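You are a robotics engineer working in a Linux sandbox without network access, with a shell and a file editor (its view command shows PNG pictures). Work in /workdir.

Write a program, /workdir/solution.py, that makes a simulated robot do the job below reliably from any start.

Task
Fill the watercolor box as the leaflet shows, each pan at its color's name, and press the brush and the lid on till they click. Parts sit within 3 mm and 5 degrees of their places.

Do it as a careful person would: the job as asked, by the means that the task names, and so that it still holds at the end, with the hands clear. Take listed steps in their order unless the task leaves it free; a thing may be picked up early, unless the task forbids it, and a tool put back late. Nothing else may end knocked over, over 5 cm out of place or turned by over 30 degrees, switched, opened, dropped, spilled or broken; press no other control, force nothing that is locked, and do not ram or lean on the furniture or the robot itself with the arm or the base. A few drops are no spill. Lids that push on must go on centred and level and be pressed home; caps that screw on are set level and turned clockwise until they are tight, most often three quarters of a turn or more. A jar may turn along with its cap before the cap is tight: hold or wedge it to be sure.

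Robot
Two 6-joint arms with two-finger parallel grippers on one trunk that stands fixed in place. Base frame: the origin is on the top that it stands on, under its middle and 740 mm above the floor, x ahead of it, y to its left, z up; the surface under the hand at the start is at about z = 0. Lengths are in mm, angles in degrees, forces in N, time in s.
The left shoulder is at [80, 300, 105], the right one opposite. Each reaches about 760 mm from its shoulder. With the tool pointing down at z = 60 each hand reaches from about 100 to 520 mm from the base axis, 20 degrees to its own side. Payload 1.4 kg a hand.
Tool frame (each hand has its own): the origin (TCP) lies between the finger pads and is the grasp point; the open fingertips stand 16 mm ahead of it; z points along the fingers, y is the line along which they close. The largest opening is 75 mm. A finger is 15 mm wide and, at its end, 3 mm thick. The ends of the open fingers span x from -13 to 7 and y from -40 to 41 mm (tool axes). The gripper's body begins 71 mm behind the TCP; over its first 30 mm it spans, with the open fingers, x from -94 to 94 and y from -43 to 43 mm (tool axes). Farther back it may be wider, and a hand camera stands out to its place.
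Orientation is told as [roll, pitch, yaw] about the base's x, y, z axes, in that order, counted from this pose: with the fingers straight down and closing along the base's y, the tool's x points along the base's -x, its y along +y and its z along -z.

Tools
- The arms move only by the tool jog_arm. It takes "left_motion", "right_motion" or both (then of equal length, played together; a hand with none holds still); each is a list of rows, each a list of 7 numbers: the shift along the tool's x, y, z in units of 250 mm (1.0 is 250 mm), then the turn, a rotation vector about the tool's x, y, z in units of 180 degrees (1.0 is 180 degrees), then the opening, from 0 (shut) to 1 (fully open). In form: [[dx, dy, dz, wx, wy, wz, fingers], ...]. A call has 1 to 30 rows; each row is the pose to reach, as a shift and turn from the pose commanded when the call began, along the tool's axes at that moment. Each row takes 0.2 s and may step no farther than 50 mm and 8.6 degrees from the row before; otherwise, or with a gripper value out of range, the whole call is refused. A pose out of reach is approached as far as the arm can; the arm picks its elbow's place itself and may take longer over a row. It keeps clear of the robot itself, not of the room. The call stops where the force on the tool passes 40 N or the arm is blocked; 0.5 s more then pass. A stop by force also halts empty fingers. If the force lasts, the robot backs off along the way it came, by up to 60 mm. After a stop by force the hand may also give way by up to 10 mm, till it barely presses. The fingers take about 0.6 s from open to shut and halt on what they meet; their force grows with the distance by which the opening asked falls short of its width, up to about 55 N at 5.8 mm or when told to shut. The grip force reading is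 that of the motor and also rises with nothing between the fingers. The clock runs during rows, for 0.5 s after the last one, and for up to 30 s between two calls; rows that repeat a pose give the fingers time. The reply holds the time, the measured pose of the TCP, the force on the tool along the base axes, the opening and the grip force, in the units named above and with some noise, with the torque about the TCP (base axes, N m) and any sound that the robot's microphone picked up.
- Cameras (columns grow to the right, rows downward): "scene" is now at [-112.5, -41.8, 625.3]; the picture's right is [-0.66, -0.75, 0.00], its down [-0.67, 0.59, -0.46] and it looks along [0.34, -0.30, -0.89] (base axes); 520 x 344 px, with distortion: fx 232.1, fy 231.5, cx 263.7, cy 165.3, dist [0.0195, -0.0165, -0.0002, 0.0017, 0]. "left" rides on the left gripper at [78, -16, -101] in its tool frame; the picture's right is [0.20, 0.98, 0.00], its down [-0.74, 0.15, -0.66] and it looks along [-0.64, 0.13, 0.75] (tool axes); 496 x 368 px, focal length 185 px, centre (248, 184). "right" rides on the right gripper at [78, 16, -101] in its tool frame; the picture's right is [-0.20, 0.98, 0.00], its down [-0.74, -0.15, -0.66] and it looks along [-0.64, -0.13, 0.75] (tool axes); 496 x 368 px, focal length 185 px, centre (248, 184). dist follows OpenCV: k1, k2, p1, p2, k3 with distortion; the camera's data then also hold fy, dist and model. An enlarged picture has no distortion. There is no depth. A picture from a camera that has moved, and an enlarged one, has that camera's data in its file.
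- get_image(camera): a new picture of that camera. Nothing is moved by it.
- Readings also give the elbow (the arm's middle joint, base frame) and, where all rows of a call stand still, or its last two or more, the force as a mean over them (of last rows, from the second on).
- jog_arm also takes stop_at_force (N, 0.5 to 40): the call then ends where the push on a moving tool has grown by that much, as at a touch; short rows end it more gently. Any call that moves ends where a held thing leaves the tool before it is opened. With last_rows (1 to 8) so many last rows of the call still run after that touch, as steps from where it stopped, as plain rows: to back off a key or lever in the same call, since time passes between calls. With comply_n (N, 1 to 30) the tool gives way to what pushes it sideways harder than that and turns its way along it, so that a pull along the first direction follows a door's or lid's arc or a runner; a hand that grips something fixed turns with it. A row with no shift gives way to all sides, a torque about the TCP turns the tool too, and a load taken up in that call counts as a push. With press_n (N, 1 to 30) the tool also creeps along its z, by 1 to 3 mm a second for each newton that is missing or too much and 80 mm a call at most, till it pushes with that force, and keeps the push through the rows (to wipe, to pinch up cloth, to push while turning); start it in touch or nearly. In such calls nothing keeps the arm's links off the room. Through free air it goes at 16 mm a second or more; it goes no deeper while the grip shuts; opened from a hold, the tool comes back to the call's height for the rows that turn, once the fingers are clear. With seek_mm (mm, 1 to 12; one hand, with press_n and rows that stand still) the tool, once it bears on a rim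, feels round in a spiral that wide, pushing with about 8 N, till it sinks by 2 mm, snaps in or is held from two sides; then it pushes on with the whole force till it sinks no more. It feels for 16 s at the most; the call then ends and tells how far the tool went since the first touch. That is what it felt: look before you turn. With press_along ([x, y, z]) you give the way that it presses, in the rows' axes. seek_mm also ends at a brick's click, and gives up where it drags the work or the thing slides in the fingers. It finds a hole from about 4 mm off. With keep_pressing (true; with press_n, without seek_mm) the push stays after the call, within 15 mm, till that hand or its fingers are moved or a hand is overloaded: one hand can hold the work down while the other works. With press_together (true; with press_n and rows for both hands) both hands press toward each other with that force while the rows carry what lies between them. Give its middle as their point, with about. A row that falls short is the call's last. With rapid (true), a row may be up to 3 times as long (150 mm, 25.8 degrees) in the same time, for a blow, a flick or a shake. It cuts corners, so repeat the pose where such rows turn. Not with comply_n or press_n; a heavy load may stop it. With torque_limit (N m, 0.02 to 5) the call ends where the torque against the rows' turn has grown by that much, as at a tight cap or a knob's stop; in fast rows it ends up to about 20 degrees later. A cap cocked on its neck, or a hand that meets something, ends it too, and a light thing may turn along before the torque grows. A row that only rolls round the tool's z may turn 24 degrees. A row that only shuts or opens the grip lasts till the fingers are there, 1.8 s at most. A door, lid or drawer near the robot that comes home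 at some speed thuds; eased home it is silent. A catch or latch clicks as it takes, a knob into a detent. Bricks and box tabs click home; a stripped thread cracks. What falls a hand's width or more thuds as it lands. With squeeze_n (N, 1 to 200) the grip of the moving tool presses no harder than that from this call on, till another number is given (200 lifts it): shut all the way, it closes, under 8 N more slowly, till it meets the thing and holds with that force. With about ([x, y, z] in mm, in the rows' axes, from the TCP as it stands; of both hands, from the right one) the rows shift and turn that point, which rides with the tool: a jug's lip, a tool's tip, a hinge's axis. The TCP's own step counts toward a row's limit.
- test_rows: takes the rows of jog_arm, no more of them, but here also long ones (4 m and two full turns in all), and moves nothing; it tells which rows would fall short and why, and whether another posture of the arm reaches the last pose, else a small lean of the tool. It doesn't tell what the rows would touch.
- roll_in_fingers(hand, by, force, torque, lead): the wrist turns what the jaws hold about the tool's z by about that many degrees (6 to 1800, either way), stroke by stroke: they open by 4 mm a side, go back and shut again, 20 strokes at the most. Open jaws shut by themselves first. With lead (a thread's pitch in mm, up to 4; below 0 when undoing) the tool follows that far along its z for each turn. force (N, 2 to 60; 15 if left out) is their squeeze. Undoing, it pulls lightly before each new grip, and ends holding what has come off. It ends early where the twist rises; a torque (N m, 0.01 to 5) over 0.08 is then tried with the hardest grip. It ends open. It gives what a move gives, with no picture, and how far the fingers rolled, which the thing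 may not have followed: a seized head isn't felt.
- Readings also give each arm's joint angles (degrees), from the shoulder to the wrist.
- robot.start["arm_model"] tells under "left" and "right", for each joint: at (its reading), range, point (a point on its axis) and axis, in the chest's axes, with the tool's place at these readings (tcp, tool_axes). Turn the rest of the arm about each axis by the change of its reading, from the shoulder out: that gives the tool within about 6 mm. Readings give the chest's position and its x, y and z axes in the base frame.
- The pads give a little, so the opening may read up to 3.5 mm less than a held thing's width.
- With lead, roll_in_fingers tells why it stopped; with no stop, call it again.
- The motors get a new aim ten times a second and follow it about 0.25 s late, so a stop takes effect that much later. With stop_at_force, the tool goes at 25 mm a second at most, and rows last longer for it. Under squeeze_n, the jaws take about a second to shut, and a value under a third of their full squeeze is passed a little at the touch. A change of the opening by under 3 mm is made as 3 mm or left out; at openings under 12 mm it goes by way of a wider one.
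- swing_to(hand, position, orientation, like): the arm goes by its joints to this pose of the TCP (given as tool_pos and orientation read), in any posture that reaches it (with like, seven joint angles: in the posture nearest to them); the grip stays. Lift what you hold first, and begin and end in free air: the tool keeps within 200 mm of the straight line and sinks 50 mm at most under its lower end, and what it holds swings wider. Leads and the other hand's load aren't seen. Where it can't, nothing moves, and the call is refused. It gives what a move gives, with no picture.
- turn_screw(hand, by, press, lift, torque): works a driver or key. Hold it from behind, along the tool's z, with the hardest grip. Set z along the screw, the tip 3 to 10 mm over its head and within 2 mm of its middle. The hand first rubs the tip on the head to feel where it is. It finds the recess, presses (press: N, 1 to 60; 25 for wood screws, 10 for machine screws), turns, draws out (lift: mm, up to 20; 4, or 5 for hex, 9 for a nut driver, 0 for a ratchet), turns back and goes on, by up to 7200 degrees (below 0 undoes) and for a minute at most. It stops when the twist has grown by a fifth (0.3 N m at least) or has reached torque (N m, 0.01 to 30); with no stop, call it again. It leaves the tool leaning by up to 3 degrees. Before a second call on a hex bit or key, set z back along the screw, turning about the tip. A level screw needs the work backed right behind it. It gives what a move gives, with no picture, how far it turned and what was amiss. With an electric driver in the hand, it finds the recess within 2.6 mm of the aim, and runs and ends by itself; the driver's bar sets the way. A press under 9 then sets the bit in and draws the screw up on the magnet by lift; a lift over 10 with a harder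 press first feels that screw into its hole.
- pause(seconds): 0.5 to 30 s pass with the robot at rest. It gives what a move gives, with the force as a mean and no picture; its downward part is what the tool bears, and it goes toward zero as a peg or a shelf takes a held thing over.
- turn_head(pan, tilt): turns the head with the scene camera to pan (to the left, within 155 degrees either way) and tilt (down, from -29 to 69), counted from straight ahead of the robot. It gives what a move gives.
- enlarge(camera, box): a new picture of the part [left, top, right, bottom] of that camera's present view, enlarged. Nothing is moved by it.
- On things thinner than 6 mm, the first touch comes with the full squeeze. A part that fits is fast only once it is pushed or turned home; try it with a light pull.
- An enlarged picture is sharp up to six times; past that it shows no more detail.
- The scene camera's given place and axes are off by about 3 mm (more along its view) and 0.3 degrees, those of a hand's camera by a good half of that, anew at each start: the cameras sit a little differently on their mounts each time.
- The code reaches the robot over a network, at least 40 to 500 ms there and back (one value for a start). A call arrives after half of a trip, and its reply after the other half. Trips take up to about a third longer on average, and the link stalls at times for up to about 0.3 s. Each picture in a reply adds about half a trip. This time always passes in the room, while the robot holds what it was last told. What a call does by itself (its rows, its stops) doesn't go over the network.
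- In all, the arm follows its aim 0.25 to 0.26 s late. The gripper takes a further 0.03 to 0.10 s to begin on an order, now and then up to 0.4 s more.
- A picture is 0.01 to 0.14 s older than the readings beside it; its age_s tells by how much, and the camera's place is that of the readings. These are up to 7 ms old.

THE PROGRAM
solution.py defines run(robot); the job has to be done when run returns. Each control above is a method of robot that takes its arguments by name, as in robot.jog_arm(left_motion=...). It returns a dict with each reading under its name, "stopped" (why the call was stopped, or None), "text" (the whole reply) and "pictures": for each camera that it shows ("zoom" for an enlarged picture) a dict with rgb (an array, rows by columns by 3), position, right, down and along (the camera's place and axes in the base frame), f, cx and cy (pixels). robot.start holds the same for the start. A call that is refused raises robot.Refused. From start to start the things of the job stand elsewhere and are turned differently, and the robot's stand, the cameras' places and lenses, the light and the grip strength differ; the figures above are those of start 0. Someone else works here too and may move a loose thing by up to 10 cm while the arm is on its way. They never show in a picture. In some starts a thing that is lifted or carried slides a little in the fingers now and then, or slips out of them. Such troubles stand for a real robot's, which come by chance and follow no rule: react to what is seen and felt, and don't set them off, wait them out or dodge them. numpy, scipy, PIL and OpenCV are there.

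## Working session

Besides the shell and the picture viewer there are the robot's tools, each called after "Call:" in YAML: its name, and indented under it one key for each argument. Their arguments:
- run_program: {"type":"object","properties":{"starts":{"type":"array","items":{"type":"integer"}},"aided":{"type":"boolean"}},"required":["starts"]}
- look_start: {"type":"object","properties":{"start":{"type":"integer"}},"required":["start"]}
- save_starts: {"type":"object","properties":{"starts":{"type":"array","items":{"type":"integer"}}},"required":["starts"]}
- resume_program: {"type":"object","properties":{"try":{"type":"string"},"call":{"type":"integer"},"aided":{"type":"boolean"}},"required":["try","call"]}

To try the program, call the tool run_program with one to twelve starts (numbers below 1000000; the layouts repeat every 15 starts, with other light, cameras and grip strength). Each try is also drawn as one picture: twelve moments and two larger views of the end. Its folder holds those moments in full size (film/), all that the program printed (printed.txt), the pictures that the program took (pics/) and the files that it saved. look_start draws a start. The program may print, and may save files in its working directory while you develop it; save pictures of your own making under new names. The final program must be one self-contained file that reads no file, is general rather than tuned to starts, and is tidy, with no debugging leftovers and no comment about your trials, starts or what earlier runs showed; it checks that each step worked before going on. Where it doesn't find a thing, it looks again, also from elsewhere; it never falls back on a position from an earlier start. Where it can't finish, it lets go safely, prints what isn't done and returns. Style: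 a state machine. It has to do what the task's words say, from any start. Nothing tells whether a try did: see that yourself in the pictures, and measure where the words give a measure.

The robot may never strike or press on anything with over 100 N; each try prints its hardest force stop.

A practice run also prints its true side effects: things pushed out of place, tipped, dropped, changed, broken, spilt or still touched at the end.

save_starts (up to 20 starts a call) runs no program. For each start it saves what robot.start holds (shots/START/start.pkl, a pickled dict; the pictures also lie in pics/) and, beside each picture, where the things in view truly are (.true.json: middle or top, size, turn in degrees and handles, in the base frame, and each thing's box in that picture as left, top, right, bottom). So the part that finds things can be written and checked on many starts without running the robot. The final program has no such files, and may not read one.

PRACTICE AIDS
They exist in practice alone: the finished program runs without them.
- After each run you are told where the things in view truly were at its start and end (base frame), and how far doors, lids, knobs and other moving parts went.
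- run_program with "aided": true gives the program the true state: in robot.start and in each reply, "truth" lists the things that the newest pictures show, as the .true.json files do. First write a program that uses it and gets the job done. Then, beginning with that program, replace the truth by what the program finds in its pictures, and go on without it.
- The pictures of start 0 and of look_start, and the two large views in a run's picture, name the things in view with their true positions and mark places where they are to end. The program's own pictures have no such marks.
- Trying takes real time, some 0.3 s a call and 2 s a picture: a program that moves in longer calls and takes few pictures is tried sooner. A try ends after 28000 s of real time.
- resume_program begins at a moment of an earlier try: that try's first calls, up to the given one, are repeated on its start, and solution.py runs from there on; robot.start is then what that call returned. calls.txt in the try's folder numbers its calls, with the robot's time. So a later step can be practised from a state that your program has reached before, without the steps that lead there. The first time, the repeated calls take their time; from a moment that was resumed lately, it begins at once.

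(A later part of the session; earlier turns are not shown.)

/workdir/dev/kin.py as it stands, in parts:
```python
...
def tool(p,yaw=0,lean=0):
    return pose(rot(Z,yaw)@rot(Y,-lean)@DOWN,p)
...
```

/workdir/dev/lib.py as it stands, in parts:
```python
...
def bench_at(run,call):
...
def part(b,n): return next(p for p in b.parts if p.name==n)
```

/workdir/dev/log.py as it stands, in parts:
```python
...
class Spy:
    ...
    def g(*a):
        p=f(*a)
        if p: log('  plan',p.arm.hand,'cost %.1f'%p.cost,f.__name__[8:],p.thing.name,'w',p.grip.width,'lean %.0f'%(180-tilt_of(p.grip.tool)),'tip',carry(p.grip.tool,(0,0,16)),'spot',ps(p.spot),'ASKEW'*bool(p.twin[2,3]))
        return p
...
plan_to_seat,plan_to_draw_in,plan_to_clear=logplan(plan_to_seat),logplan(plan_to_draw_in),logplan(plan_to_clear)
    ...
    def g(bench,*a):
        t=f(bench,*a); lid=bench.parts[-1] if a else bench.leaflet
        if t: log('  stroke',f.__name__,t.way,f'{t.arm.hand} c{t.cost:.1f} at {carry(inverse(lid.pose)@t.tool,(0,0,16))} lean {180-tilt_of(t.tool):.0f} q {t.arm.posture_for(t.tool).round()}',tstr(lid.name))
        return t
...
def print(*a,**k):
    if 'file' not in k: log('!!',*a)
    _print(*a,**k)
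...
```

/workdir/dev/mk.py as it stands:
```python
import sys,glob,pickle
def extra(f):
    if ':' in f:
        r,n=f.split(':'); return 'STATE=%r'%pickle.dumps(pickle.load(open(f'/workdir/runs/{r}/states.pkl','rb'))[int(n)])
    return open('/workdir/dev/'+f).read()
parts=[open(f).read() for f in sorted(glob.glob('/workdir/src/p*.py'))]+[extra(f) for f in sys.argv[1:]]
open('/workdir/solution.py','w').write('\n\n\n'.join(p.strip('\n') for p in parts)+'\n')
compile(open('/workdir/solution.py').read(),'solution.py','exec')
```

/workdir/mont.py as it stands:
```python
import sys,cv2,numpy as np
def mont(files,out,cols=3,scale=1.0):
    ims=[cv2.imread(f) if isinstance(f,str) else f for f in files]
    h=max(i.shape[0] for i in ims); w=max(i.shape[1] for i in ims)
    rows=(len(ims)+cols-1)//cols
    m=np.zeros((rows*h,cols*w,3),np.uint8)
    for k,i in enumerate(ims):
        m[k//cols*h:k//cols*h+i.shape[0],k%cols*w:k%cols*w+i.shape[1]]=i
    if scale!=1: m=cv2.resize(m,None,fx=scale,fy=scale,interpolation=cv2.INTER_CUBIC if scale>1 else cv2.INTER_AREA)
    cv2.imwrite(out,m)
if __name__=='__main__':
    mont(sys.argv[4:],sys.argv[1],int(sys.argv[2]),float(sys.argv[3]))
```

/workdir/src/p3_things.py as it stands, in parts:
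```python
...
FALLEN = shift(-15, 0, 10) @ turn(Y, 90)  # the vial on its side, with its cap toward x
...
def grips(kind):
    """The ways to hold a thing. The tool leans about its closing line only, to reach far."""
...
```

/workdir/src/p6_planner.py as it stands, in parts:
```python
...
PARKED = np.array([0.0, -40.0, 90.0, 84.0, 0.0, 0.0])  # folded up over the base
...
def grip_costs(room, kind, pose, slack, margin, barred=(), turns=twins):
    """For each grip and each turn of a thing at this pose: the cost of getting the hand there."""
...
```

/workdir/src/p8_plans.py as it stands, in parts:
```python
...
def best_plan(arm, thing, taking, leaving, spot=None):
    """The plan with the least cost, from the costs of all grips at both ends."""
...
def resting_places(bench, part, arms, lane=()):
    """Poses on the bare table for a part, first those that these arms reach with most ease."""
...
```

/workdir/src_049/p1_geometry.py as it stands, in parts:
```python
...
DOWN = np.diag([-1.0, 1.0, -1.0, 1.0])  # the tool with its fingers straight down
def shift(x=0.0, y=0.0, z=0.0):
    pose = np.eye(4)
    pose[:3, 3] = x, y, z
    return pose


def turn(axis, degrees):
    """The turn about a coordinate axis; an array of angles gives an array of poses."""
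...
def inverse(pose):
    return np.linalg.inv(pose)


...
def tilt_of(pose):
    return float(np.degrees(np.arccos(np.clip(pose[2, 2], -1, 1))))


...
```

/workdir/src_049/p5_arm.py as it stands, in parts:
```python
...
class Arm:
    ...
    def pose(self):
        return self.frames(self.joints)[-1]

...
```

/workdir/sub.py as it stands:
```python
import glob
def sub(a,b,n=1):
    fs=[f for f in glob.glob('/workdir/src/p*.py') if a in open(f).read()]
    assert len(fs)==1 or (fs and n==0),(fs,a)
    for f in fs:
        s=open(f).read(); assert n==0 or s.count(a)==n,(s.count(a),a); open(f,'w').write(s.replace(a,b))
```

```bash
cd /workdir; cat src/p8_plans.py; cat src/p3_things.py
```

```text
# ---------------------------------------------------------------------------------------------
# Plans
# ---------------------------------------------------------------------------------------------

BETWEEN_ARMS = shift(230)  # a place that both hands reach with ease


@dataclass
class Plan:
    """How a thing is taken, and where to: to its seat, or to a spot on the table."""
    cost: float
    thing: Thing
    arm: Arm
    grip: Grip
    twin: np.ndarray  # the turn of the thing that the grip refers to
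    goal_twin: np.ndarray  # the same at the goal
    spot: np.ndarray = None
    hold: Fit = None  # how the thing was first seen to lie in the fingers


def best_plan(arm, thing, taking, leaving, spot=None):
    """The plan with the least cost, from the costs of all grips at both ends."""
    options = grips(thing.kind)
    costs = taking.min(1) + leaving.min(1) + [grip.cost for grip in options]
    i = costs.argmin()
    return Plan(costs[i], thing, arm, options[i], holds(thing.kind)[taking[i].argmin()],
                releases(thing.kind)[leaving[i].argmin()], spot)


def cheapest(plans):
    return min((plan for plan in plans if plan.cost < np.inf),
               key=lambda plan: plan.cost, default=None)


def resting_places(bench, part, arms, lane=()):
    """Poses on the bare table for a part, first those that these arms reach with most ease."""
    spots = bench.bare_spots(np.hypot(*BLOCKS[part.kind][0][1][:2]) + 18, lane)
    effort = sum(abs(np.hypot(*(spots - arm_base(arm.hand)[:3, 3])[:, :2].T) - 300) for arm in arms)
    chosen = []
    for spot in spots[np.argsort(effort)]:
        if len(chosen) < 6 and all(np.linalg.norm(spot - other) > 50 for other in chosen):
            chosen.append(spot)
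    return [flat(*spot[:2], yaw, BRUSH_RADIUS * (part.kind == "brush")) for spot in chosen
            for yaw in ((0,) if part.kind in ROUND else (0, 60, 120))]


def plan_to_seat(bench, part, working):
    """A plan that seats the part; else one that sets it down where another grip can; or None."""
    kind, rooms = part.kind, {arm: bench.room(arm, part, other=PARKED) for arm in bench.arms}
    taking = {arm: grip_costs(room, kind, part.pose, 12, 1, part.barred, holds)
              + 3 * (arm is not working) for arm, room in rooms.items()}
    # At the seat, the camera has to see the tray's labels; far out, an arm makes no small moves.
    seat = bench.tray.pose @ part.seat
    behind = (inverse(tools_for(kind, part.seat, twins)) @ (*LABELS_MIDDLE, 1))[..., 0]
    seating = {arm: grip_costs(room, kind, seat, 4, 0.3) + np.maximum(behind - 40, 0) / 20
               + (max(apart(seat, arm_base(arm.hand)) - 400, 0) / 45) ** 2
               for arm, room in rooms.items()}
    plans = [best_plan(arm, part, taking[arm], seating[arm]) for arm in bench.arms]
    pairs = [(taking[a].min() + seating[b].min() + 3 * (a is not b), a, b)
             for a, b in itertools.product(bench.arms, repeat=2)]
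    least, first, second = min(pairs, key=lambda pair: pair[0])
    if min(plan.cost for plan in plans) > 14 and least < np.inf and part.moves < 4 + part.tries:
        for spot in resting_places(bench, part, (first, second)):
            leaving = grip_costs(rooms[first], kind, spot, 12, 3, turns=releases)
            plans.append(best_plan(first, part, taking[first], leaving, spot))
            there = grip_costs(rooms[second], kind, spot, 12, 3)
            onward = best_plan(second, part, there, seating[second]).cost
            plans[-1].cost += 4 + (onward if onward < 12 else 20 if part.fallen else np.inf)
        if part.fallen and cheapest(plans) is None:
            return plan_to_lay_down(bench, part, rooms[first], taking[first])
    return cheapest(plans)


def plan_to_lay_down(bench, vial, room, taking):
    """A plan that lays the fallen vial where it can be taken so as to stand it up; or None."""
    arm, plans = room.arm, []
    for spot in resting_places(bench, vial, [arm])[:3]:
        standing = grip_costs(room, "vial", spot, 12, 3, turns=releases)
        for lying in spot @ turn(Z, np.arange(0, 360, 45)) @ FALLEN:
            there = grip_costs(room, "vial", lying, 12, 1)
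            plans.append(best_plan(arm, vial, taking, there, lying))
            plans[-1].cost += best_plan(arm, vial, there, standing).cost
    return cheapest(plans)


def stretch_to(pose):
    """How far a pose lies from the nearer arm's base."""
    return min(apart(pose, arm_base(hand)) for hand in SIDE)


def effort_at(pose):
    """How hard it is for the hands to work in the tray at this pose."""
    return max(stretch_to(pose), 340) + apart(pose, BETWEEN_ARMS) / 2


def plan_to_draw_in(bench, working):
    """A plan that slides the tray to where the hands get at it with more ease; or None."""
    tray, plans = bench.tray, []
    spots = [spot for spot in bench.slides(tray) if effort_at(spot) < effort_at(tray.pose) - 55]
    spots = sorted(spots, key=effort_at)[:40:4]
    for arm in bench.arms:
        room = bench.room(arm, tray, other=PARKED)
        taking = grip_costs(room, "tray", tray.pose, 12, 1, tray.barred) + (arm is not working)
        room = bench.room(arm, tray, *bench.seated(), other=PARKED)
        for spot in spots:
            sliding = np.max([grip_costs(room, "tray", pose, 12, 1)
                              for pose in between(tray.pose, spot, 100)], 0)
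            plans.append(best_plan(arm, tray, taking, sliding, spot))
            plans[-1].cost += effort_at(spot) / 15
    return cheapest(plans)


def plan_to_clear(bench, working):
    """A plan that sets aside one of the parts that keep the tray from being drawn in; or None."""
    tray = bench.tray
    loose = [part for part in bench.parts if part.kind in POCKETS
             and not (part.done or part.lost) and part.moves + part.tries < 3]
    goals = [goal for goal in bench.slides(tray, *loose)
             if effort_at(goal) < effort_at(tray.pose) - 80]
    if not (loose and goals):
        return None
    blocking = ~np.array([gets_past(tray, goals, blocks_of(part.kind, part.pose))
                          for part in loose])
    best = np.argmin(30 * blocking.sum(0) + [effort_at(goal) for goal in goals])
    lane = [(pose, BLOCKS["tray"][0][1] + 12, 0) for pose in between(tray.pose, goals[best], 20)]
    for part in itertools.compress(loose, blocking[:, best]):
        plans = []
        for arm in bench.arms:
            room = bench.room(arm, part, other=PARKED)
            taking = (grip_costs(room, part.kind, part.pose, 12, 1, part.barred, holds)
                      + 2 * (arm is not working) + apart(goals[best], arm_base(arm.hand)) / 50)
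            plans += [best_plan(arm, part, taking, grip_costs(room, part.kind, spot, 12, 3), spot)
                      for spot in resting_places(bench, part, [arm], lane)]
        if cheapest(plans) is not None:
            return cheapest(plans)
    return None


@dataclass
class Stroke:
    """How the shut fingertips move a thing along a way."""
    cost: float
    arm: Arm
    tool: np.ndarray
    way: np.ndarray

    @property
    def hover(self):
        return shift(z=12) @ self.tool @ shift(z=-20)

    def rows(self):
        """The read poses for coming down on a top, bearing on it, moving and easing off."""
        length = np.linalg.norm(self.way)
        count = int(length / 6) + 1
        pushes = np.r_[0, 0, 0, np.linspace(0, 1, 7), np.ones(count + 1), 0.75, 0.5, 0.25, 0, 0, 0]
        heights = np.r_[12, 6, np.zeros(count + 13) - 2, 6, 14]
        shares = np.clip((np.arange(len(pushes)) - 9) / count, 0, 1)
        poses = [shift(*self.way * share + (0, 0, height)) @ self.tool
                 for share, height in zip(shares, heights)]
        pulls = np.outer(shares > 0, 2 * self.way / length)
        return self.arm.bearing(poses, pushes[:, None] * (pulls + (0, 0, -8)))


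def pointing(arm, points, leans, rolls):
    """For each point and each lean and roll, the tool's pose with its lowest corner there."""
    base, (x, y, z) = arm_base(arm.hand), points.T[..., None]
    tools = (flat(x, y, np.degrees(np.arctan2(y - base[1, 3], x - base[0, 3])), z)
             @ turn(Y, -leans) @ turn(Z, rolls) @ DOWN)
    back = np.sign(tools[..., 2, :3].round(2)) * (5, 3, FINGER_REACH)
    tools[..., :3, 3] += (tools[..., :3, :3] @ back[..., None])[..., 0]
    return tools


def best_stroke(bench, arm, points, costs, way):
    """The easiest stroke from one of these points on the lid, each of which has its cost."""
    # The fingertips get a hold only while they lean by less than 45 degrees.
    leans, rolls = grid((0, 15, 25, 33, 38, 41, 43), (90, -90, 112, -112)).T
    lid, balls = bench.parts[-1], hand_balls(arm.hand, 0)
    tools = pointing(arm, points, leans, rolls)
    coming = bench.room(arm, other=PARKED).cost_of(
        np.array([Stroke(0, arm, tools, way).hover, shift(z=12) @ tools]), balls, 0)
    moving = bench.room(arm, lid, other=PARKED).cost_of(
        np.array([shift(*way * share) @ tools for share in (0, 0.5, 1)]), balls, 4)
    unseen = (inverse(tools) @ (*lid.middle, 1))[..., 0] > 30  # the handle, by the hand's camera
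    costs = (costs[:, None] + coming / 2 + moving + 3 * unseen + (leans / 25) ** 2
             + np.maximum(leans - 38, 0) ** 2 / 3 + nearness(arm, tools, lid.barred, 5))
    return Stroke(costs.min(), arm, tools.reshape(-1, 4, 4)[costs.argmin()], way)


def plan_to_pull(bench, lid):
    """A stroke on the lid's top toward a place where a hand can grip its handle; or None."""
    rooms = [bench.room(arm, lid, other=PARKED) for arm in bench.arms]
    ease, slides = np.array([[grip.cost] for grip in grips("lid")]), bench.slides(lid)
    goals = (pose for pose in slides
             if any((grip_costs(room, "lid", pose, 12, 5) + ease).min() < 3.5 for room in rooms))
    nearest = sorted(slides, key=stretch_to)
    spots = grid(*[np.outer((1, -1), sizes).ravel()
                   for sizes in ((20, 45, 70, 90, 105, 114), (12, 35, 46, 53, 59))], (LID_TOP,))
    spots = spots[(abs(spots[:, :2]) > (60, 30)).any(1)]
    points, insets = carry(lid.pose, spots), (BLOCKS["lid"][0][1] - abs(spots))[:, :2]
    for goal in itertools.chain(itertools.islice(goals, 0, 40, 8), nearest[:3]):
        whole = (goal - lid.pose)[:3, 3]
        length = np.linalg.norm(whole)
        levers = abs(np.cross(points - lid.pose[:3, 3], whole)[:, 2]) / max(length, 1)
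        costs = levers / 40 + ((np.maximum(30 - insets, 0) / 8) ** 2).sum(1)
        for most in (130, 60) if length > 20 else ():
            way = whole * min(1.1, most / length)
            stroke = cheapest(best_stroke(bench, arm, points, costs, way) for arm in bench.arms)
            if stroke is not None:
                return stroke
    return None


def plan_to_shove(bench):
    """A stroke that pushes the leaflet back by about 30 mm, from low on its sheet; or None."""
    leaflet, strokes = levelled(bench.leaflet.pose), []
    spots, way = grid(np.arange(-160, 161, 20), (-15,), (36,)), 66 * leaflet[:3, 1]
    leans, rolls = grid((0, 15, 30, 45, 55), np.arange(-105, 106, 35)).T
    for arm in bench.arms:
        tools, balls = pointing(arm, carry(leaflet, spots), leans, rolls), hand_balls(arm.hand, 0)
        coming = np.array([Stroke(0, arm, tools, way).hover, tools, shift(*way / 5) @ tools])
        costs = (bench.room(arm, other=PARKED).cost_of(coming, balls, 1) + abs(spots[:, :1]) / 40
                 + bench.room(arm, bench.leaflet, other=PARKED).cost_of(
                     np.array([shift(*way) @ tools]), balls, 4) + (leans / 40) ** 2)
        strokes.append(Stroke(costs.min(), arm, tools.reshape(-1, 4, 4)[costs.argmin()], way))
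    return cheapest(strokes)
# ---------------------------------------------------------------------------------------------
# The things of the job
# ---------------------------------------------------------------------------------------------

DECK, FLOOR = 13.8, 8.2  # heights of the tray's deck and of its pockets' floors
PAN_COLUMNS, PAN_ROW = np.arange(-102.0, 15.0, 29.0), 31.0
LABELS_MIDDLE = (-44.05, 0.0, DECK)  # between the two strips with the colours' names
BAR_ROWS = {1: 54.5, -1: -61.85}  # where the labels show each colour as a bar
POCKETS = {"pan": (25.2, 37.2), "vial": 21.1, "cup": 39.1, "dish": (45.2, 45.2)}
CLIP_COLUMNS = (-66.0, -6.0)
END_STOPS = (-114.5, 42.5)
BRUSH_AXIS, BRUSH_RADIUS = 17.0, 5.0  # the height of the brush's axis on its rest, and its radius
LID_TOP = 38.0
LEAFLET_WIDTH, LEAFLET_HEIGHT = 421.0, 303.0
LEAFLET_SHEET = turn(X, 60)  # on its stand: x along its foot, y up the sheet, z out of its face
WARM_ROW = ("yellow", "orange", "red", "pink", "purple")
COOL_ROW = ("blue", "teal", "green", "brown", "black")
ROUND = ("vial", "cup")
FALLEN = shift(-15, 0, 10) @ turn(Y, 90)  # the vial on its side, with its cap toward x
LATCHED = ("brush", "lid")


def block(size, at=(0, 0, 0), rounding=0.0):
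    """A box (pose, half size, radius of its upright edges) that stands on the point at."""
    return shift(at[0], at[1], at[2] + size[2] / 2), np.array(size) / 2, rounding


BLOCKS = {
    "pan": [block((24, 36, 14))],
    "vial": [block((20, 20, 30), rounding=10)],
    "cup": [block((38, 38, 28), rounding=19)],
    "dish": [block((44, 44, 18))],
    "brush": [block((150, 10, 10), (0, 0, -5))],
    "rest": [block((88, 26, 4))] + [block((10, 24, 17), (x, 0, 0)) for x in (-34, 34)],
    "lid": [block((261, 141, LID_TOP)), block((70, 14, 22), (0, 0, LID_TOP))],
    "tray": [block((262, 142, DECK))] + [block((8, 16, 28), (x, 0, 0)) for x in CLIP_COLUMNS]
    + [block((4, 14, 25), (x, 0, 0)) for x in END_STOPS],
    "leaflet": [(LEAFLET_SHEET @ shift(0, LEAFLET_HEIGHT / 2, -3),
                 np.array([LEAFLET_WIDTH / 2, LEAFLET_HEIGHT / 2, 3]), 0.0),
                block((420, 190, 3), (0, 95, 0)), block((240, 130, 90), (0, 122, 0)),
                block((240, 55, 180), (0, 135, 0))],
}
# What the robot keeps its hands out of: the feet of its arms and of its head's pole.
ROBOT_FEET = [block((78, 218, 55), (57, y, 0)) for y in (300, -300)] + [
    block((74, 74, 100), (4, 0, 0), 37)]


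@dataclass(eq=False)
class Thing:
    name: str
    kind: str
    pose: np.ndarray = None  # where it was last seen, if anywhere
    seat: np.ndarray = None  # its place in the tray's frame
    lost: bool = True  # it has to be searched for
    rough: bool = False  # it was found anew, and has to be measured from close by
    done: bool = False
    tries: int = 0  # troubles with it so far
    moves: int = 0  # how often it was set down elsewhere on the table
    missed: list = field(default_factory=list)  # where a close look did not show it
    barred: list = field(default_factory=list)  # the hands and tool poses that did not get it

    @property
    def middle(self):
        return carry(self.pose, sights(self.kind)).mean(0)

    @property
    def fallen(self):
        return self.kind == "vial" and tilt_of(self.pose) > 45


def sights(kind):
    """The points of a thing between which a close look has to be aimed."""
    if kind == "brush":
        return grid((-75, 75), (0,), (0,))
    return BLOCKS[kind][kind == "lid"][0][None, :3, 3]


def job_parts():
    """The parts in the order of the leaflet's steps."""
    parts = []
    for row, y in ((WARM_ROW, PAN_ROW), (COOL_ROW, -PAN_ROW)):
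        # The pans beside the clips go in first, while the fingers have room at their long sides.
        parts += [Thing(row[i], "pan", seat=shift(PAN_COLUMNS[i], y, FLOOR))
                  for i in (1, 3, 0, 2, 4)]
    return parts + [Thing("vial", "vial", seat=shift(53, 35, FLOOR)),
                    Thing("dish", "dish", seat=shift(96, -30, FLOOR)),
                    Thing("cup", "cup", seat=shift(99, 31, FLOOR)),
                    Thing("brush", "brush", seat=shift(-36, 0, 22)),
                    Thing("lid", "lid", seat=shift(0, 0, FLOOR))]


def twins(kind):
    """The turns after which a thing of this kind looks and serves the same."""
    if kind == "brush":
        return turn(X, np.arange(-60, 61, 15))
    step = 15 if kind in ROUND else {"dish": 90, "tray": 360}.get(kind, 180)
    return turn(Z, np.arange(0, 360, step))


def holds(kind):
    """The twins, and for a pan also slight tilts: taken askew, it comes to lie along the pads."""
    tilts = [shift(z=6) @ turn(axis, angle) @ shift(z=-7) for axis in (X, Y) for angle in (7, -7)]
    return np.vstack([twins(kind) @ tilt for tilt in [np.eye(4)] + tilts * (kind == "pan")])


def releases(kind):
    """The twins, and for the vial also a tilt: let go on its foot's edge, it rights itself."""
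    tilts = [shift(x) @ turn(Y, 1.5 * x) @ shift(-x) for x in (10, -10)]
    return np.vstack([twins(kind) @ tilt for tilt in [np.eye(4)] + tilts * (kind == "vial")])


def sits(kind, offset):
    """Whether a part at this offset from its seat is down in its pocket, with all its corners."""
    highest = offset[2, 3] + abs(offset[2, :2]) @ BLOCKS[kind][0][1][:2]
    return apart(offset, np.eye(4)) < 2.7 and highest < (3.6 if kind == "pan" else 3.0)


LEANS = (0, 10, -10, 20, -20, 25, -25, 30, -30, 35, -35)
STEEP_LEANS = (45, -45, 50, -50, 55, -55, 60, -60, 75, -75, 90, -90, 110, -110)


@dataclass
class Grip:
    tool: np.ndarray  # the tool's pose in the thing's frame
    width: float
    cost: float
    crosswise: bool  # the fingers close along the thing's x


def grips(kind):
    """The ways to hold a thing. The tool leans about its closing line only, to reach far."""
    # Where along its x, the tool's turn, the width there, the fingertips' height and their
    # shifts along the side.
    sides = {
        "pan": [(0, 0, 36, 7.3, (0, 5.5, -5.5)), (0, 90, 24, 7.3, (0, 6, -6))],
        "vial": [(0, 0, 20, 8, (0,)), (0, 0, 20, 12, (0,))],
        "cup": [(0, 0, 38, 12, (0,)), (0, 0, 38, 17, (0,))],
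        "dish": [(0, 0, 44, 8, (0, 8)), (0, 0, 44, 10.5, (8, -8))],
        "brush": [(0, yaw, 10, z, (0, 10, -10)) for yaw in (0, 180) for z in (-2.7, -1.5)],
        "lid": [(0, 0, 14, LID_TOP + 6, (0, 12))],
        "tray": [(x, yaw, 4 if yaw % 180 else 14, 17, (0,))
                 for x in END_STOPS for yaw in range(0, 360, 90)],
    }[kind]
    found = []
    for x, yaw, width, height, offsets in sides:
        for offset, lean in itertools.product(offsets, LEANS):
            tip = shift(-offset, 0, height + 5.5 * np.sin(np.radians(abs(lean))))
            tool = flat(x, 0, yaw) @ tip @ turn(Y, -lean) @ DOWN @ shift(z=-FINGER_REACH)
            cost = (lean / 15) ** 2 + abs(offset) / 4 + abs(x) / 60 + height - sides[0][3]
            cost += 6 * (kind == "tray" and width > 4)  # held by its edges, an end stop can twist
            found.append(Grip(tool, width, cost, yaw == 90))
    if kind == "vial":  # should it fall over, it is taken across its middle or by its ends
        found += [Grip(shift(z=12) @ turn(Y, -lean) @ DOWN @ shift(z=4.5 - FINGER_REACH), 20,
                       9 + abs(lean) / 20, False) for lean in STEEP_LEANS]
        found += [Grip(shift(z=15) @ turn(X, roll) @ shift(z=depth - FINGER_REACH), 30,
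                       18 - depth, False) for roll in (90, -90) for depth in (3, 0)]
    return found


def gaps(middles, radii, blocks, far=50.0):
    """The least distance from each ball to any of the blocks, counted up to far."""
    shape, middles = middles.shape[:-1], middles.reshape(-1, 3)
    radii = np.broadcast_to(radii, shape).ravel()
    least = np.full(len(middles), far)
    for pose, half, rounding in blocks:
        near = np.flatnonzero(middles[:, 2] - radii < pose[2, 3] + abs(pose[2, :3]) @ half + far)
        over = abs((middles[near] - pose[:3, 3]) @ pose[:3, :3]) - half
        beside, above = over[:, :2] + rounding, over[:, 2]
        beside = (np.hypot(*np.maximum(beside, 0).T) - rounding
                  + np.minimum(np.maximum(*beside.T), 0))
        gap = (np.hypot(np.maximum(beside, 0), np.maximum(above, 0))
               + np.minimum(np.maximum(beside, above), 0))
        least[near] = np.minimum(least[near], gap - radii[near])
    return least.reshape(shape)


def blocks_of(kind, pose):
    return [(pose @ local, half, rounding) for local, half, rounding in BLOCKS[kind]]


def opaque(kind, pose):
    """The blocks of a thing that hide what is behind them, but not a pan's own rim."""
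    if kind == "pan":
        return [(pose @ shift(z=5.5), np.array([11, 17, 5.5]), 0)]
    return blocks_of(kind, pose)[kind == "lid":]
```

```bash
cd /workdir; PYTHONPATH=. python3 - <<'E'
from sub import sub
sub('''STEEP_LEANS = (45, -45, 50, -50, 55, -55, 60, -60, 75, -75, 90, -90, 110, -110)
''','''STEEP_LEANS = np.outer((45, 50, 55, 60, 75, 90, 110, 130, 140), (1, -1)).ravel()
''')
E
cp -r src src_052; cd dev; python3 mk.py log.py dropvial.py; cat > t21.py <<'E'
from lib import *
import time
run='051_start19'; B=bench_at(run,60); v=part(B,'vial'); print(v.pose.round(1)); t=time.time()
p=plan_to_seat(B,v,B.arms[0]); print(time.time()-t, p and (p.cost,p.arm.hand,p.spot.round(1),tilt_of(p.grip.tool@inverse(DOWN))))
E
timeout 200 python3 t21.py
```

```text
[[  0.9  -0.5  -0.  458. ]
 [ -0.5  -0.9   0.   74. ]
 [ -0.    0.   -1.   29.3]
 [  0.    0.    0.    1. ]]
17.802766799926758 None
```

```bash
cd /workdir/dev; grep -n "def grip_costs" -A32 ../src/p6_planner.py; cat > t21.py <<'E'
from lib import *
import time
run='051_start19'; B=bench_at(run,60); v=part(B,'vial'); 
G=grips('vial')
for pose in (v.pose, shift(-120,60)@v.pose):
  v.pose=pose
  for arm in B.arms:
    room=B.room(arm,v,other=PARKED); tk=grip_costs(room,'vial',v.pose,12,1,v.barred,holds)
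    print(arm.hand,[(round(tilt_of(g.tool@inverse(DOWN))),round(c,1)) for g,c in zip(G,tk.min(1)) if c<np.inf])
  t=time.time(); p=plan_to_seat(B,v,B.arms[0]); print(time.time()-t, p and (p.cost,p.arm.hand,p.spot.round(1),tilt_of(p.grip.tool@inverse(DOWN))))
E
timeout 200 python3 t21.py
```

```text
141:def grip_costs(room, kind, pose, slack, margin, barred=(), turns=twins):
142-    """For each grip and each turn of a thing at this pose: the cost of getting the hand there."""
143-    options, tools = grips(kind), tools_for(kind, pose, turns)
144-    costs, widths = np.full(tools.shape[:2], np.inf), np.array([[grip.width] for grip in options])
145-    for width in np.unique(widths):
146-        chosen = (widths == width) & (tools[..., 2, 2] < -0.6)  # the hand has to come from above
147-        costs[chosen] = room.cost_of(np.stack([tools[chosen], *approach(tools[chosen], kind)]),
148-                                     hand_balls(room.arm.hand, width + slack), margin)
149-    return costs + nearness(room.arm, tools, barred, 25) + 10 * (turns(kind)[:, 2, 3] != 0)
150-
151-
152-def vantages(room, point, distance, rolls=(0, 40, -40, 80, -80)):
153-    """Postures from which the hand's camera sees a point, the easiest first."""
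154-    arm = room.arm
155-    outward = np.degrees(np.arctan2(*(point[:2] - arm_base(arm.hand)[:2, 3])[::-1]))
156-    options = grid(rolls, (0, 15, 30, 45, 60), distance * np.array([1, 1.3, 1.7, 2.2]))
157-    tools = np.array([flat(*point[:2], outward, point[2]) @ turn(Y, -lean) @ turn(Z, roll) @ DOWN
158-                      @ shift(-30, 0, -far) for roll, lean, far in options])
159-    postures = arm.posture_for(tools)
160-    free = (room.left_at(postures, hand_balls(arm.hand, OPENING)) > 25) & (joint_room(postures) > 3)
161-    costs = (strain(postures) + abs(options[:, 0] - rolls[0]) / 40 + options[:, 1] / 15
162-             + 3 * options[:, 2] / distance)
163-    return [postures[i] for i in np.argsort(costs) if free[i]]
164-
165-
166-def corner_first(kind, heading, rise=3.5, back=2.2, dip=2.4, push=4.0):
167-    """The poses, in its seat's frame, that take a part into its pocket though it is a bit off.
168-
169-    The part dips one corner into the pocket, is pushed against the walls there and comes level.
170-    """
171-    half, rounding = BLOCKS[kind][0][1:]
172-    way = np.array([np.cos(np.radians(heading)), np.sin(np.radians(heading)), 0])
173-    if rounding:
left [(130, np.float64(1.3)), (140, np.float64(0.1))]
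right [(130, np.float64(2.6)), (140, np.float64(0.1))]
17.617377281188965 None
left [(130, np.float64(1.3)), (140, np.float64(0.1))]
right [(130, np.float64(2.8)), (140, np.float64(0.1))]
15.275140047073364 None
```

```bash
cd /workdir/dev; cat > t21.py <<'E'
from lib import *
import time
run='051_start19'; B=bench_at(run,60); v=part(B,'vial'); 
G=grips('vial'); arm=B.arms[0]; room=B.room(arm,v,other=PARKED)
def fin(c): return [(round(tilt_of(g.tool@inverse(DOWN))),float(round(x,1))) for g,x in zip(G,c.min(1)) if x<np.inf and tilt_of(g.tool@inverse(DOWN))>40]
rp=resting_places(B,v,[arm]); print([p[:2,3] for p in rp], v.moves, v.tries)
for spot in rp[:1]:
    print('standing',fin(grip_costs(room,'vial',spot,12,3,turns=releases)))
    for lying in spot @ turn(Z, np.arange(0, 360, 45)) @ FALLEN:
        print(fin(grip_costs(room,'vial',lying,12,1)))
E
timeout 200 python3 t21.py; grep -n "def approach" -A14 ../src/*.py
```

```text
[array([320., 140.]), array([140.,   0.]), array([240.,  80.]), array([200.,   0.]), array([100.,  40.]), array([260., 140.])] 0 3
standing [(45, 0.8), (45, 11.1), (50, 10.1), (50, 13.0), (55, 10.1), (60, 10.1)]
[(75, 1.8), (90, 0.0), (110, 0.7), (130, 1.5), (90, 0.2), (90, 0.0)]
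[(90, 3.4), (90, 0.0), (110, 1.0), (110, 1.0), (130, 2.0), (90, 0.0), (90, 0.0)]
[(90, 0.0), (110, 1.1), (90, 0.0), (90, 0.0)]
[(45, 1.3), (50, 1.2), (55, 1.0), (60, 0.9), (75, 0.4), (90, 0.0), (90, 0.4), (90, 0.4), (90, 0.0), (90, 0.0)]
[(45, 1.6), (50, 1.5), (55, 1.3), (60, 1.1), (75, 0.4), (90, 0.0), (90, 0.2), (90, 0.0)]
[(50, 2.0), (55, 1.7), (60, 1.5), (75, 0.7), (75, 0.7), (90, 0.0), (90, 3.5), (90, 0.0), (90, 0.0)]
[(75, 0.5), (90, 1.8), (90, 0.0), (90, 0.0)]
[(75, 2.5), (90, 0.0), (110, 0.6), (130, 1.2), (90, 0.0), (90, 0.0), (90, 0.4), (90, 0.4)]
../src/p6_planner.py:110:def approach(tool, kind):
../src/p6_planner.py-111-    """The poses on the way to a tool pose: clear of the neighbours, and straight over it."""
../src/p6_planner.py-112-    over = shift(z=38 if kind in ("lid", "tray") else 18) @ tool
../src/p6_planner.py-113-    return over @ shift(z=-22), over
../src/p6_planner.py-114-
../src/p6_planner.py-115-
../src/p6_planner.py-116-def load_balls(kind, held):
../src/p6_planner.py-117-    """Balls that cover a thing whose pose in the tool's frame is held."""
../src/p6_planner.py-118-    pose, half, _ = BLOCKS[kind][0]
../src/p6_planner.py-119-    axes = [np.linspace(4 - h, h - 4, 2 + int(h / 12)) for h in half]
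../src/p6_planner.py-120-    middles = carry(held @ pose, grid(*axes))
../src/p6_planner.py-121-    return np.c_[middles, np.full(len(middles), 4.0)]
../src/p6_planner.py-122-
../src/p6_planner.py-123-
../src/p6_planner.py-124-def strain(postures):
```

```bash
cd /workdir; PYTHONPATH=. python3 - <<'E'
from sub import sub
sub('''    """A plan that lays the fallen vial where it can be taken so as to stand it up; or None."""
    arm, plans = room.arm, []
''','''    """A plan that lays the fallen vial where it can be taken so as to stand it up; or None.

    Where it stands on its cap, to get it onto its side is worth a move as well.
    """
    arm, plans, most = room.arm, [], 60 if tilt_of(vial.pose) > 135 else np.inf
''')
sub('''            plans[-1].cost += best_plan(arm, vial, there, standing).cost
''','''            plans[-1].cost += min(best_plan(arm, vial, there, standing).cost, most)
''')
E
cd dev; python3 mk.py log.py dropvial.py
```

```text
(no output)
```

Call:
run_program:
  starts: [19,17,20,22,26,29]
  aided: true

```text
start 19: the program ran to its end; ended at 445 s after 201 calls; force stops 0; side effects: none; picture: runs/052_start19/film.png
truly, at the start (base frame, mm): watercolor tray middle [503.0, -43.0, 14.0], turned 3.0 degrees; yellow paint pan middle [261.0, 21.0, 7.0], turned 17.0 degrees; orange paint pan middle [255.0, -67.0, 7.0], turned -18.0 degrees; red paint pan middle [92.0, 121.0, 7.0], turned -107.0 degrees; pink paint pan middle [166.0, 50.0, 7.0], turned 99.0 degrees; purple paint pan middle [213.0, -175.0, 7.0], turned 117.0 degrees; blue paint pan middle [377.0, 112.0, 7.0], turned -41.0 degrees; teal paint pan middle [298.0, 92.0, 7.0], turned 89.0 degrees; green paint pan middle [321.0, -53.0, 7.0], turned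 -34.0 degrees; brown paint pan middle [334.0, -215.0, 7.0], turned -112.0 degrees; black paint pan middle [316.0, 41.0, 7.0], turned -18.0 degrees; amber vial middle [285.0, 137.0, 15.0], turned 15.0 degrees; steel water cup middle [420.0, -163.0, 14.0], turned -75.0 degrees; square mixing dish middle [105.0, -48.0, 9.0], turned 77.0 degrees; travel brush middle [605.0, 118.0, 17.0], turned -29.0 degrees; clear lid middle [785.0, -20.0, 30.0], turned 83.0 degrees
truly, at the end (base frame, mm): watercolor tray middle [484.0, 10.0, 14.0], turned 7.0 degrees; yellow paint pan middle [261.0, 21.0, 7.0], turned 17.0 degrees; orange paint pan middle [252.0, -66.0, 7.0], turned -27.0 degrees; red paint pan middle [92.0, 121.0, 7.0], turned -107.0 degrees; pink paint pan middle [166.0, 50.0, 7.0], turned 99.0 degrees; purple paint pan middle [213.0, -175.0, 7.0], turned 117.0 degrees; blue paint pan middle [377.0, 112.0, 7.0], turned -41.0 degrees; teal paint pan middle [298.0, 92.0, 7.0], turned 89.0 degrees; green paint pan middle [321.0, -53.0, 7.0], turned -34.0 degrees; brown paint pan middle [334.0, -215.0, 7.0], turned -112.0 degrees; black paint pan middle [316.0, 41.0, 7.0], turned -18.0 degrees; amber vial middle [532.0, 51.0, 23.0], turned -2.0 degrees; steel water cup middle [420.0, -163.0, 14.0], turned -75.0 degrees; square mixing dish middle [105.0, -48.0, 9.0], turned 77.0 degrees; travel brush middle [605.0, 118.0, 17.0], turned -29.0 degrees; clear lid middle [785.0, -20.0, 30.0], turned 83.0 degrees
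vial: FAULT dropped
vial: FAULT dropped
vial: the tray was moved while an arm learned from it
Not done: orange, pink, yellow, red, purple, teal, brown, blue, green, black, dish, cup, brush, lid
real 672 sim 445

start 17: the program ran to its end; ended at 261 s after 150 calls; force stops 0; side effects: none; picture: runs/052_start17/film.png
truly, at the start (base frame, mm): watercolor tray middle [485.0, -132.0, 14.0], turned -109.0 degrees; yellow paint pan middle [235.0, -24.0, 7.0], turned -7.0 degrees; orange paint pan middle [328.0, -46.0, 7.0], turned 171.0 degrees; red paint pan middle [123.0, -8.0, 7.0], turned -13.0 degrees; pink paint pan middle [208.0, 88.0, 7.0], turned 2.0 degrees; purple paint pan middle [89.0, -90.0, 7.0], turned -86.0 degrees; blue paint pan middle [436.0, 77.0, 7.0], turned -9.0 degrees; teal paint pan middle [338.0, 113.0, 7.0], turned -14.0 degrees; green paint pan middle [338.0, 41.0, 7.0], turned -179.0 degrees; brown paint pan middle [282.0, -152.0, 7.0], turned -16.0 degrees; black paint pan middle [183.0, -22.0, 7.0], turned -10.0 degrees; amber vial middle [199.0, 209.0, 15.0], turned -163.0 degrees; steel water cup middle [435.0, 134.0, 14.0], turned 83.0 degrees; square mixing dish middle [250.0, 278.0, 9.0], turned 98.0 degrees; travel brush middle [566.0, 114.0, 17.0], turned 23.0 degrees; clear lid middle [796.0, -121.0, 30.0], turned 50.0 degrees
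truly, at the end (base frame, mm): watercolor tray middle [389.0, -232.0, 14.0], turned -110.0 degrees; yellow paint pan middle [235.0, -24.0, 7.0], turned -7.0 degrees; orange paint pan middle [328.0, -46.0, 7.0], turned 171.0 degrees; red paint pan middle [123.0, -8.0, 7.0], turned -13.0 degrees; pink paint pan middle [208.0, 88.0, 7.0], turned 2.0 degrees; purple paint pan middle [89.0, -90.0, 7.0], turned -86.0 degrees; blue paint pan middle [436.0, 77.0, 7.0], turned -9.0 degrees; teal paint pan middle [338.0, 113.0, 7.0], turned -14.0 degrees; green paint pan middle [338.0, 41.0, 7.0], turned -179.0 degrees; brown paint pan middle [282.0, -152.0, 7.0], turned -16.0 degrees; black paint pan middle [183.0, -22.0, 7.0], turned -10.0 degrees; amber vial middle [403.0, -294.0, 23.0], turned 56.0 degrees; steel water cup middle [435.0, 134.0, 14.0], turned 83.0 degrees; square mixing dish middle [250.0, 278.0, 9.0], turned 98.0 degrees; travel brush middle [566.0, 114.0, 17.0], turned 23.0 degrees; clear lid middle [796.0, -121.0, 30.0], turned 50.0 degrees
vial: FAULT dropped
vial: it is not where it was
vial: FAULT dropped
Not done: orange, pink, yellow, red, purple, teal, brown, blue, green, black, dish, cup, brush, lid
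real 417 sim 261

start 20: the program ran to its end; ended at 504 s after 242 calls; force stops 0; side effects: none; picture: runs/052_start20/film.png
truly, at the start (base frame, mm): watercolor tray middle [211.0, 64.0, 14.0], turned -158.0 degrees; yellow paint pan middle [339.0, 223.0, 7.0], turned -7.0 degrees; orange paint pan middle [218.0, 371.0, 7.0], turned 156.0 degrees; red paint pan middle [308.0, 387.0, 7.0], turned 105.0 degrees; pink paint pan middle [261.0, 457.0, 7.0], turned 29.0 degrees; blue paint pan middle [316.0, 323.0, 7.0], turned -86.0 degrees; teal paint pan middle [423.0, 301.0, 7.0], turned 67.0 degrees; green paint pan middle [270.0, 261.0, 7.0], turned -51.0 degrees; brown paint pan middle [127.0, 225.0, 7.0], turned -71.0 degrees; black paint pan middle [413.0, 368.0, 7.0], turned -86.0 degrees; amber vial middle [468.0, 375.0, 15.0], turned 102.0 degrees; steel water cup middle [377.0, 487.0, 14.0], turned 119.0 degrees; square mixing dish middle [437.0, 168.0, 9.0], turned -157.0 degrees; travel brush middle [449.0, 35.0, 17.0], turned -92.0 degrees; clear lid middle [255.0, -251.0, 30.0], turned 86.0 degrees; wine can middle [510.0, -475.0, 48.0], turned 90.0 degrees
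truly, at the end (base frame, mm): watercolor tray middle [211.0, 64.0, 14.0], turned -158.0 degrees; yellow paint pan middle [339.0, 223.0, 7.0], turned -7.0 degrees; orange paint pan middle [218.0, 371.0, 7.0], turned 156.0 degrees; red paint pan middle [308.0, 387.0, 7.0], turned 105.0 degrees; pink paint pan middle [261.0, 457.0, 7.0], turned 29.0 degrees; purple paint pan middle [109.0, 385.0, 7.0], turned -170.0 degrees; blue paint pan middle [316.0, 323.0, 7.0], turned -86.0 degrees; teal paint pan middle [425.0, 302.0, 7.0], turned 64.0 degrees; green paint pan middle [270.0, 261.0, 7.0], turned -51.0 degrees; brown paint pan middle [127.0, 225.0, 7.0], turned -71.0 degrees; black paint pan middle [413.0, 368.0, 7.0], turned -86.0 degrees; amber vial middle [410.0, 298.0, 24.0], turned 62.0 degrees; steel water cup middle [377.0, 487.0, 14.0], turned 119.0 degrees; square mixing dish middle [437.0, 168.0, 9.0], turned -157.0 degrees; travel brush middle [450.0, 35.0, 17.0], turned -93.0 degrees; clear lid middle [255.0, -251.0, 30.0], turned 86.0 degrees
vial: FAULT dropped
vial: FAULT dropped
vial: something lies where it was to be set down
vial: something lies where it was to be set down
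vial: something lies where it was to be set down
vial: something lies where it was to be set down
vial: something lies where it was to be set down
vial: something lies where it was to be set down
Not done: orange, pink, yellow, red, purple, teal, brown, blue, green, black, vial, dish, cup, brush, lid
real 797 sim 504

start 22: the program ran to its end; ended at 203 s after 123 calls; force stops 0; side effects: none; picture: runs/052_start22/film.png
truly, at the start (base frame, mm): watercolor tray middle [523.0, -121.0, 14.0], turned 143.0 degrees; yellow paint pan middle [376.0, 64.0, 7.0], turned 63.0 degrees; orange paint pan middle [234.0, -151.0, 7.0], turned -157.0 degrees; red paint pan middle [167.0, 48.0, 7.0], turned -19.0 degrees; pink paint pan middle [103.0, -20.0, 7.0], turned -11.0 degrees; purple paint pan middle [179.0, -262.0, 7.0], turned -75.0 degrees; blue paint pan middle [347.0, 121.0, 7.0], turned 167.0 degrees; teal paint pan middle [219.0, 57.0, 7.0], turned -28.0 degrees; green paint pan middle [313.0, 46.0, 7.0], turned -6.0 degrees; brown paint pan middle [341.0, -29.0, 7.0], turned 95.0 degrees; black paint pan middle [208.0, -20.0, 7.0], turned -34.0 degrees; amber vial middle [273.0, -14.0, 15.0], turned -178.0 degrees; steel water cup middle [464.0, 87.0, 14.0], turned 91.0 degrees; square mixing dish middle [267.0, 239.0, 9.0], turned -10.0 degrees; travel brush middle [576.0, 102.0, 17.0], turned -30.0 degrees; clear lid middle [776.0, 21.0, 30.0], turned 86.0 degrees
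truly, at the end (base frame, mm): watercolor tray middle [392.0, -235.0, 14.0], turned 146.0 degrees; yellow paint pan middle [376.0, 64.0, 7.0], turned 63.0 degrees; orange paint pan middle [234.0, -151.0, 7.0], turned -157.0 degrees; red paint pan middle [167.0, 48.0, 7.0], turned -19.0 degrees; pink paint pan middle [103.0, -20.0, 7.0], turned -11.0 degrees; purple paint pan middle [179.0, -262.0, 7.0], turned -75.0 degrees; blue paint pan middle [347.0, 121.0, 7.0], turned 167.0 degrees; teal paint pan middle [219.0, 57.0, 7.0], turned -28.0 degrees; green paint pan middle [313.0, 46.0, 7.0], turned -6.0 degrees; brown paint pan middle [341.0, -29.0, 7.0], turned 95.0 degrees; black paint pan middle [208.0, -20.0, 7.0], turned -34.0 degrees; amber vial middle [328.0, -234.0, 23.0], turned 72.0 degrees; steel water cup middle [464.0, 87.0, 14.0], turned 91.0 degrees; square mixing dish middle [267.0, 239.0, 9.0], turned -10.0 degrees; travel brush middle [576.0, 102.0, 17.0], turned -30.0 degrees; clear lid middle [776.0, 21.0, 30.0], turned 86.0 degrees
vial: FAULT dropped
vial: FAULT dropped
Not done: orange, pink, yellow, red, purple, teal, brown, blue, green, black, dish, cup, brush, lid
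real 325 sim 203

start 26: the program ran to its end; ended at 191 s after 99 calls; force stops 0; side effects: none; picture: runs/052_start26/film.png
truly, at the start (base frame, mm): watercolor tray middle [256.0, -292.0, 14.0], turned -86.0 degrees; yellow paint pan middle [227.0, -57.0, 7.0], turned 153.0 degrees; orange paint pan middle [82.0, -42.0, 7.0], turned 38.0 degrees; red paint pan middle [400.0, 115.0, 7.0], turned -55.0 degrees; pink paint pan middle [256.0, 31.0, 7.0], turned 140.0 degrees; purple paint pan middle [129.0, 75.0, 7.0], turned 88.0 degrees; blue paint pan middle [439.0, -167.0, 7.0], turned -82.0 degrees; teal paint pan middle [377.0, -110.0, 7.0], turned -92.0 degrees; green paint pan middle [315.0, -97.0, 7.0], turned 73.0 degrees; brown paint pan middle [87.0, -144.0, 7.0], turned 121.0 degrees; black paint pan middle [491.0, -84.0, 7.0], turned -80.0 degrees; amber vial middle [173.0, -460.0, 15.0], turned 103.0 degrees; steel water cup middle [390.0, -296.0, 14.0], turned -65.0 degrees; square mixing dish middle [434.0, -13.0, 9.0], turned 170.0 degrees; travel brush middle [399.0, -409.0, 17.0], turned -62.0 degrees; clear lid middle [161.0, -663.0, 30.0], turned -24.0 degrees
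truly, at the end (base frame, mm): watercolor tray middle [256.0, -292.0, 14.0], turned -86.0 degrees; yellow paint pan middle [227.0, -57.0, 7.0], turned 153.0 degrees; orange paint pan middle [82.0, -42.0, 7.0], turned 38.0 degrees; red paint pan middle [400.0, 115.0, 7.0], turned -55.0 degrees; pink paint pan middle [256.0, 31.0, 7.0], turned 140.0 degrees; purple paint pan middle [129.0, 75.0, 7.0], turned 88.0 degrees; blue paint pan middle [439.0, -167.0, 7.0], turned -82.0 degrees; teal paint pan middle [377.0, -110.0, 7.0], turned -92.0 degrees; green paint pan middle [315.0, -97.0, 7.0], turned 73.0 degrees; brown paint pan middle [87.0, -144.0, 7.0], turned 121.0 degrees; black paint pan middle [491.0, -84.0, 7.0], turned -80.0 degrees; amber vial middle [296.0, -343.0, 23.0], turned -75.0 degrees; steel water cup middle [390.0, -296.0, 14.0], turned -65.0 degrees; square mixing dish middle [434.0, -13.0, 9.0], turned 170.0 degrees; travel brush middle [399.0, -409.0, 17.0], turned -62.0 degrees; clear lid middle [161.0, -663.0, 30.0], turned -24.0 degrees
vial: FAULT dropped
vial: FAULT dropped
Not done: orange, pink, yellow, red, purple, teal, brown, blue, green, black, dish, cup, brush, lid
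real 313 sim 190

start 29: the program ran to its end; ended at 210 s after 102 calls; force stops 0; side effects: none; picture: runs/052_start29/film.png
truly, at the start (base frame, mm): watercolor tray middle [276.0, -325.0, 14.0], turned -97.0 degrees; yellow paint pan middle [244.0, -25.0, 7.0], turned 89.0 degrees; orange paint pan middle [147.0, -43.0, 7.0], turned 152.0 degrees; red paint pan middle [409.0, 19.0, 7.0], turned 0.0 degrees; pink paint pan middle [357.0, 34.0, 7.0], turned -94.0 degrees; purple paint pan middle [226.0, 53.0, 7.0], turned 133.0 degrees; blue paint pan middle [405.0, -215.0, 7.0], turned 176.0 degrees; teal paint pan middle [306.0, -49.0, 7.0], turned -87.0 degrees; green paint pan middle [297.0, -141.0, 7.0], turned -97.0 degrees; brown paint pan middle [214.0, -144.0, 7.0], turned -172.0 degrees; black paint pan middle [437.0, -122.0, 7.0], turned -104.0 degrees; amber vial middle [440.0, -441.0, 15.0], turned 124.0 degrees; steel water cup middle [128.0, -163.0, 14.0], turned -53.0 degrees; square mixing dish middle [441.0, -52.0, 9.0], turned 68.0 degrees; travel brush middle [406.0, -336.0, 17.0], turned -81.0 degrees; clear lid middle [301.0, -596.0, 30.0], turned -169.0 degrees
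truly, at the end (base frame, mm): watercolor tray middle [276.0, -325.0, 14.0], turned -97.0 degrees; yellow paint pan middle [244.0, -25.0, 7.0], turned 89.0 degrees; orange paint pan middle [147.0, -43.0, 7.0], turned 152.0 degrees; red paint pan middle [409.0, 19.0, 7.0], turned 0.0 degrees; pink paint pan middle [357.0, 34.0, 7.0], turned -94.0 degrees; purple paint pan middle [226.0, 53.0, 7.0], turned 133.0 degrees; blue paint pan middle [405.0, -215.0, 7.0], turned 176.0 degrees; teal paint pan middle [306.0, -49.0, 7.0], turned -87.0 degrees; green paint pan middle [297.0, -141.0, 7.0], turned -97.0 degrees; brown paint pan middle [214.0, -144.0, 7.0], turned -172.0 degrees; black paint pan middle [437.0, -122.0, 7.0], turned -104.0 degrees; amber vial middle [304.0, -383.0, 23.0], turned -118.0 degrees; steel water cup middle [128.0, -163.0, 14.0], turned -53.0 degrees; square mixing dish middle [441.0, -52.0, 9.0], turned 68.0 degrees; travel brush middle [406.0, -336.0, 17.0], turned -81.0 degrees; clear lid middle [301.0, -596.0, 30.0], turned -169.0 degrees
vial: FAULT dropped
vial: FAULT dropped
Not done: orange, pink, yellow, red, purple, teal, brown, blue, green, black, dish, cup, brush, lid
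real 314 sim 210
```

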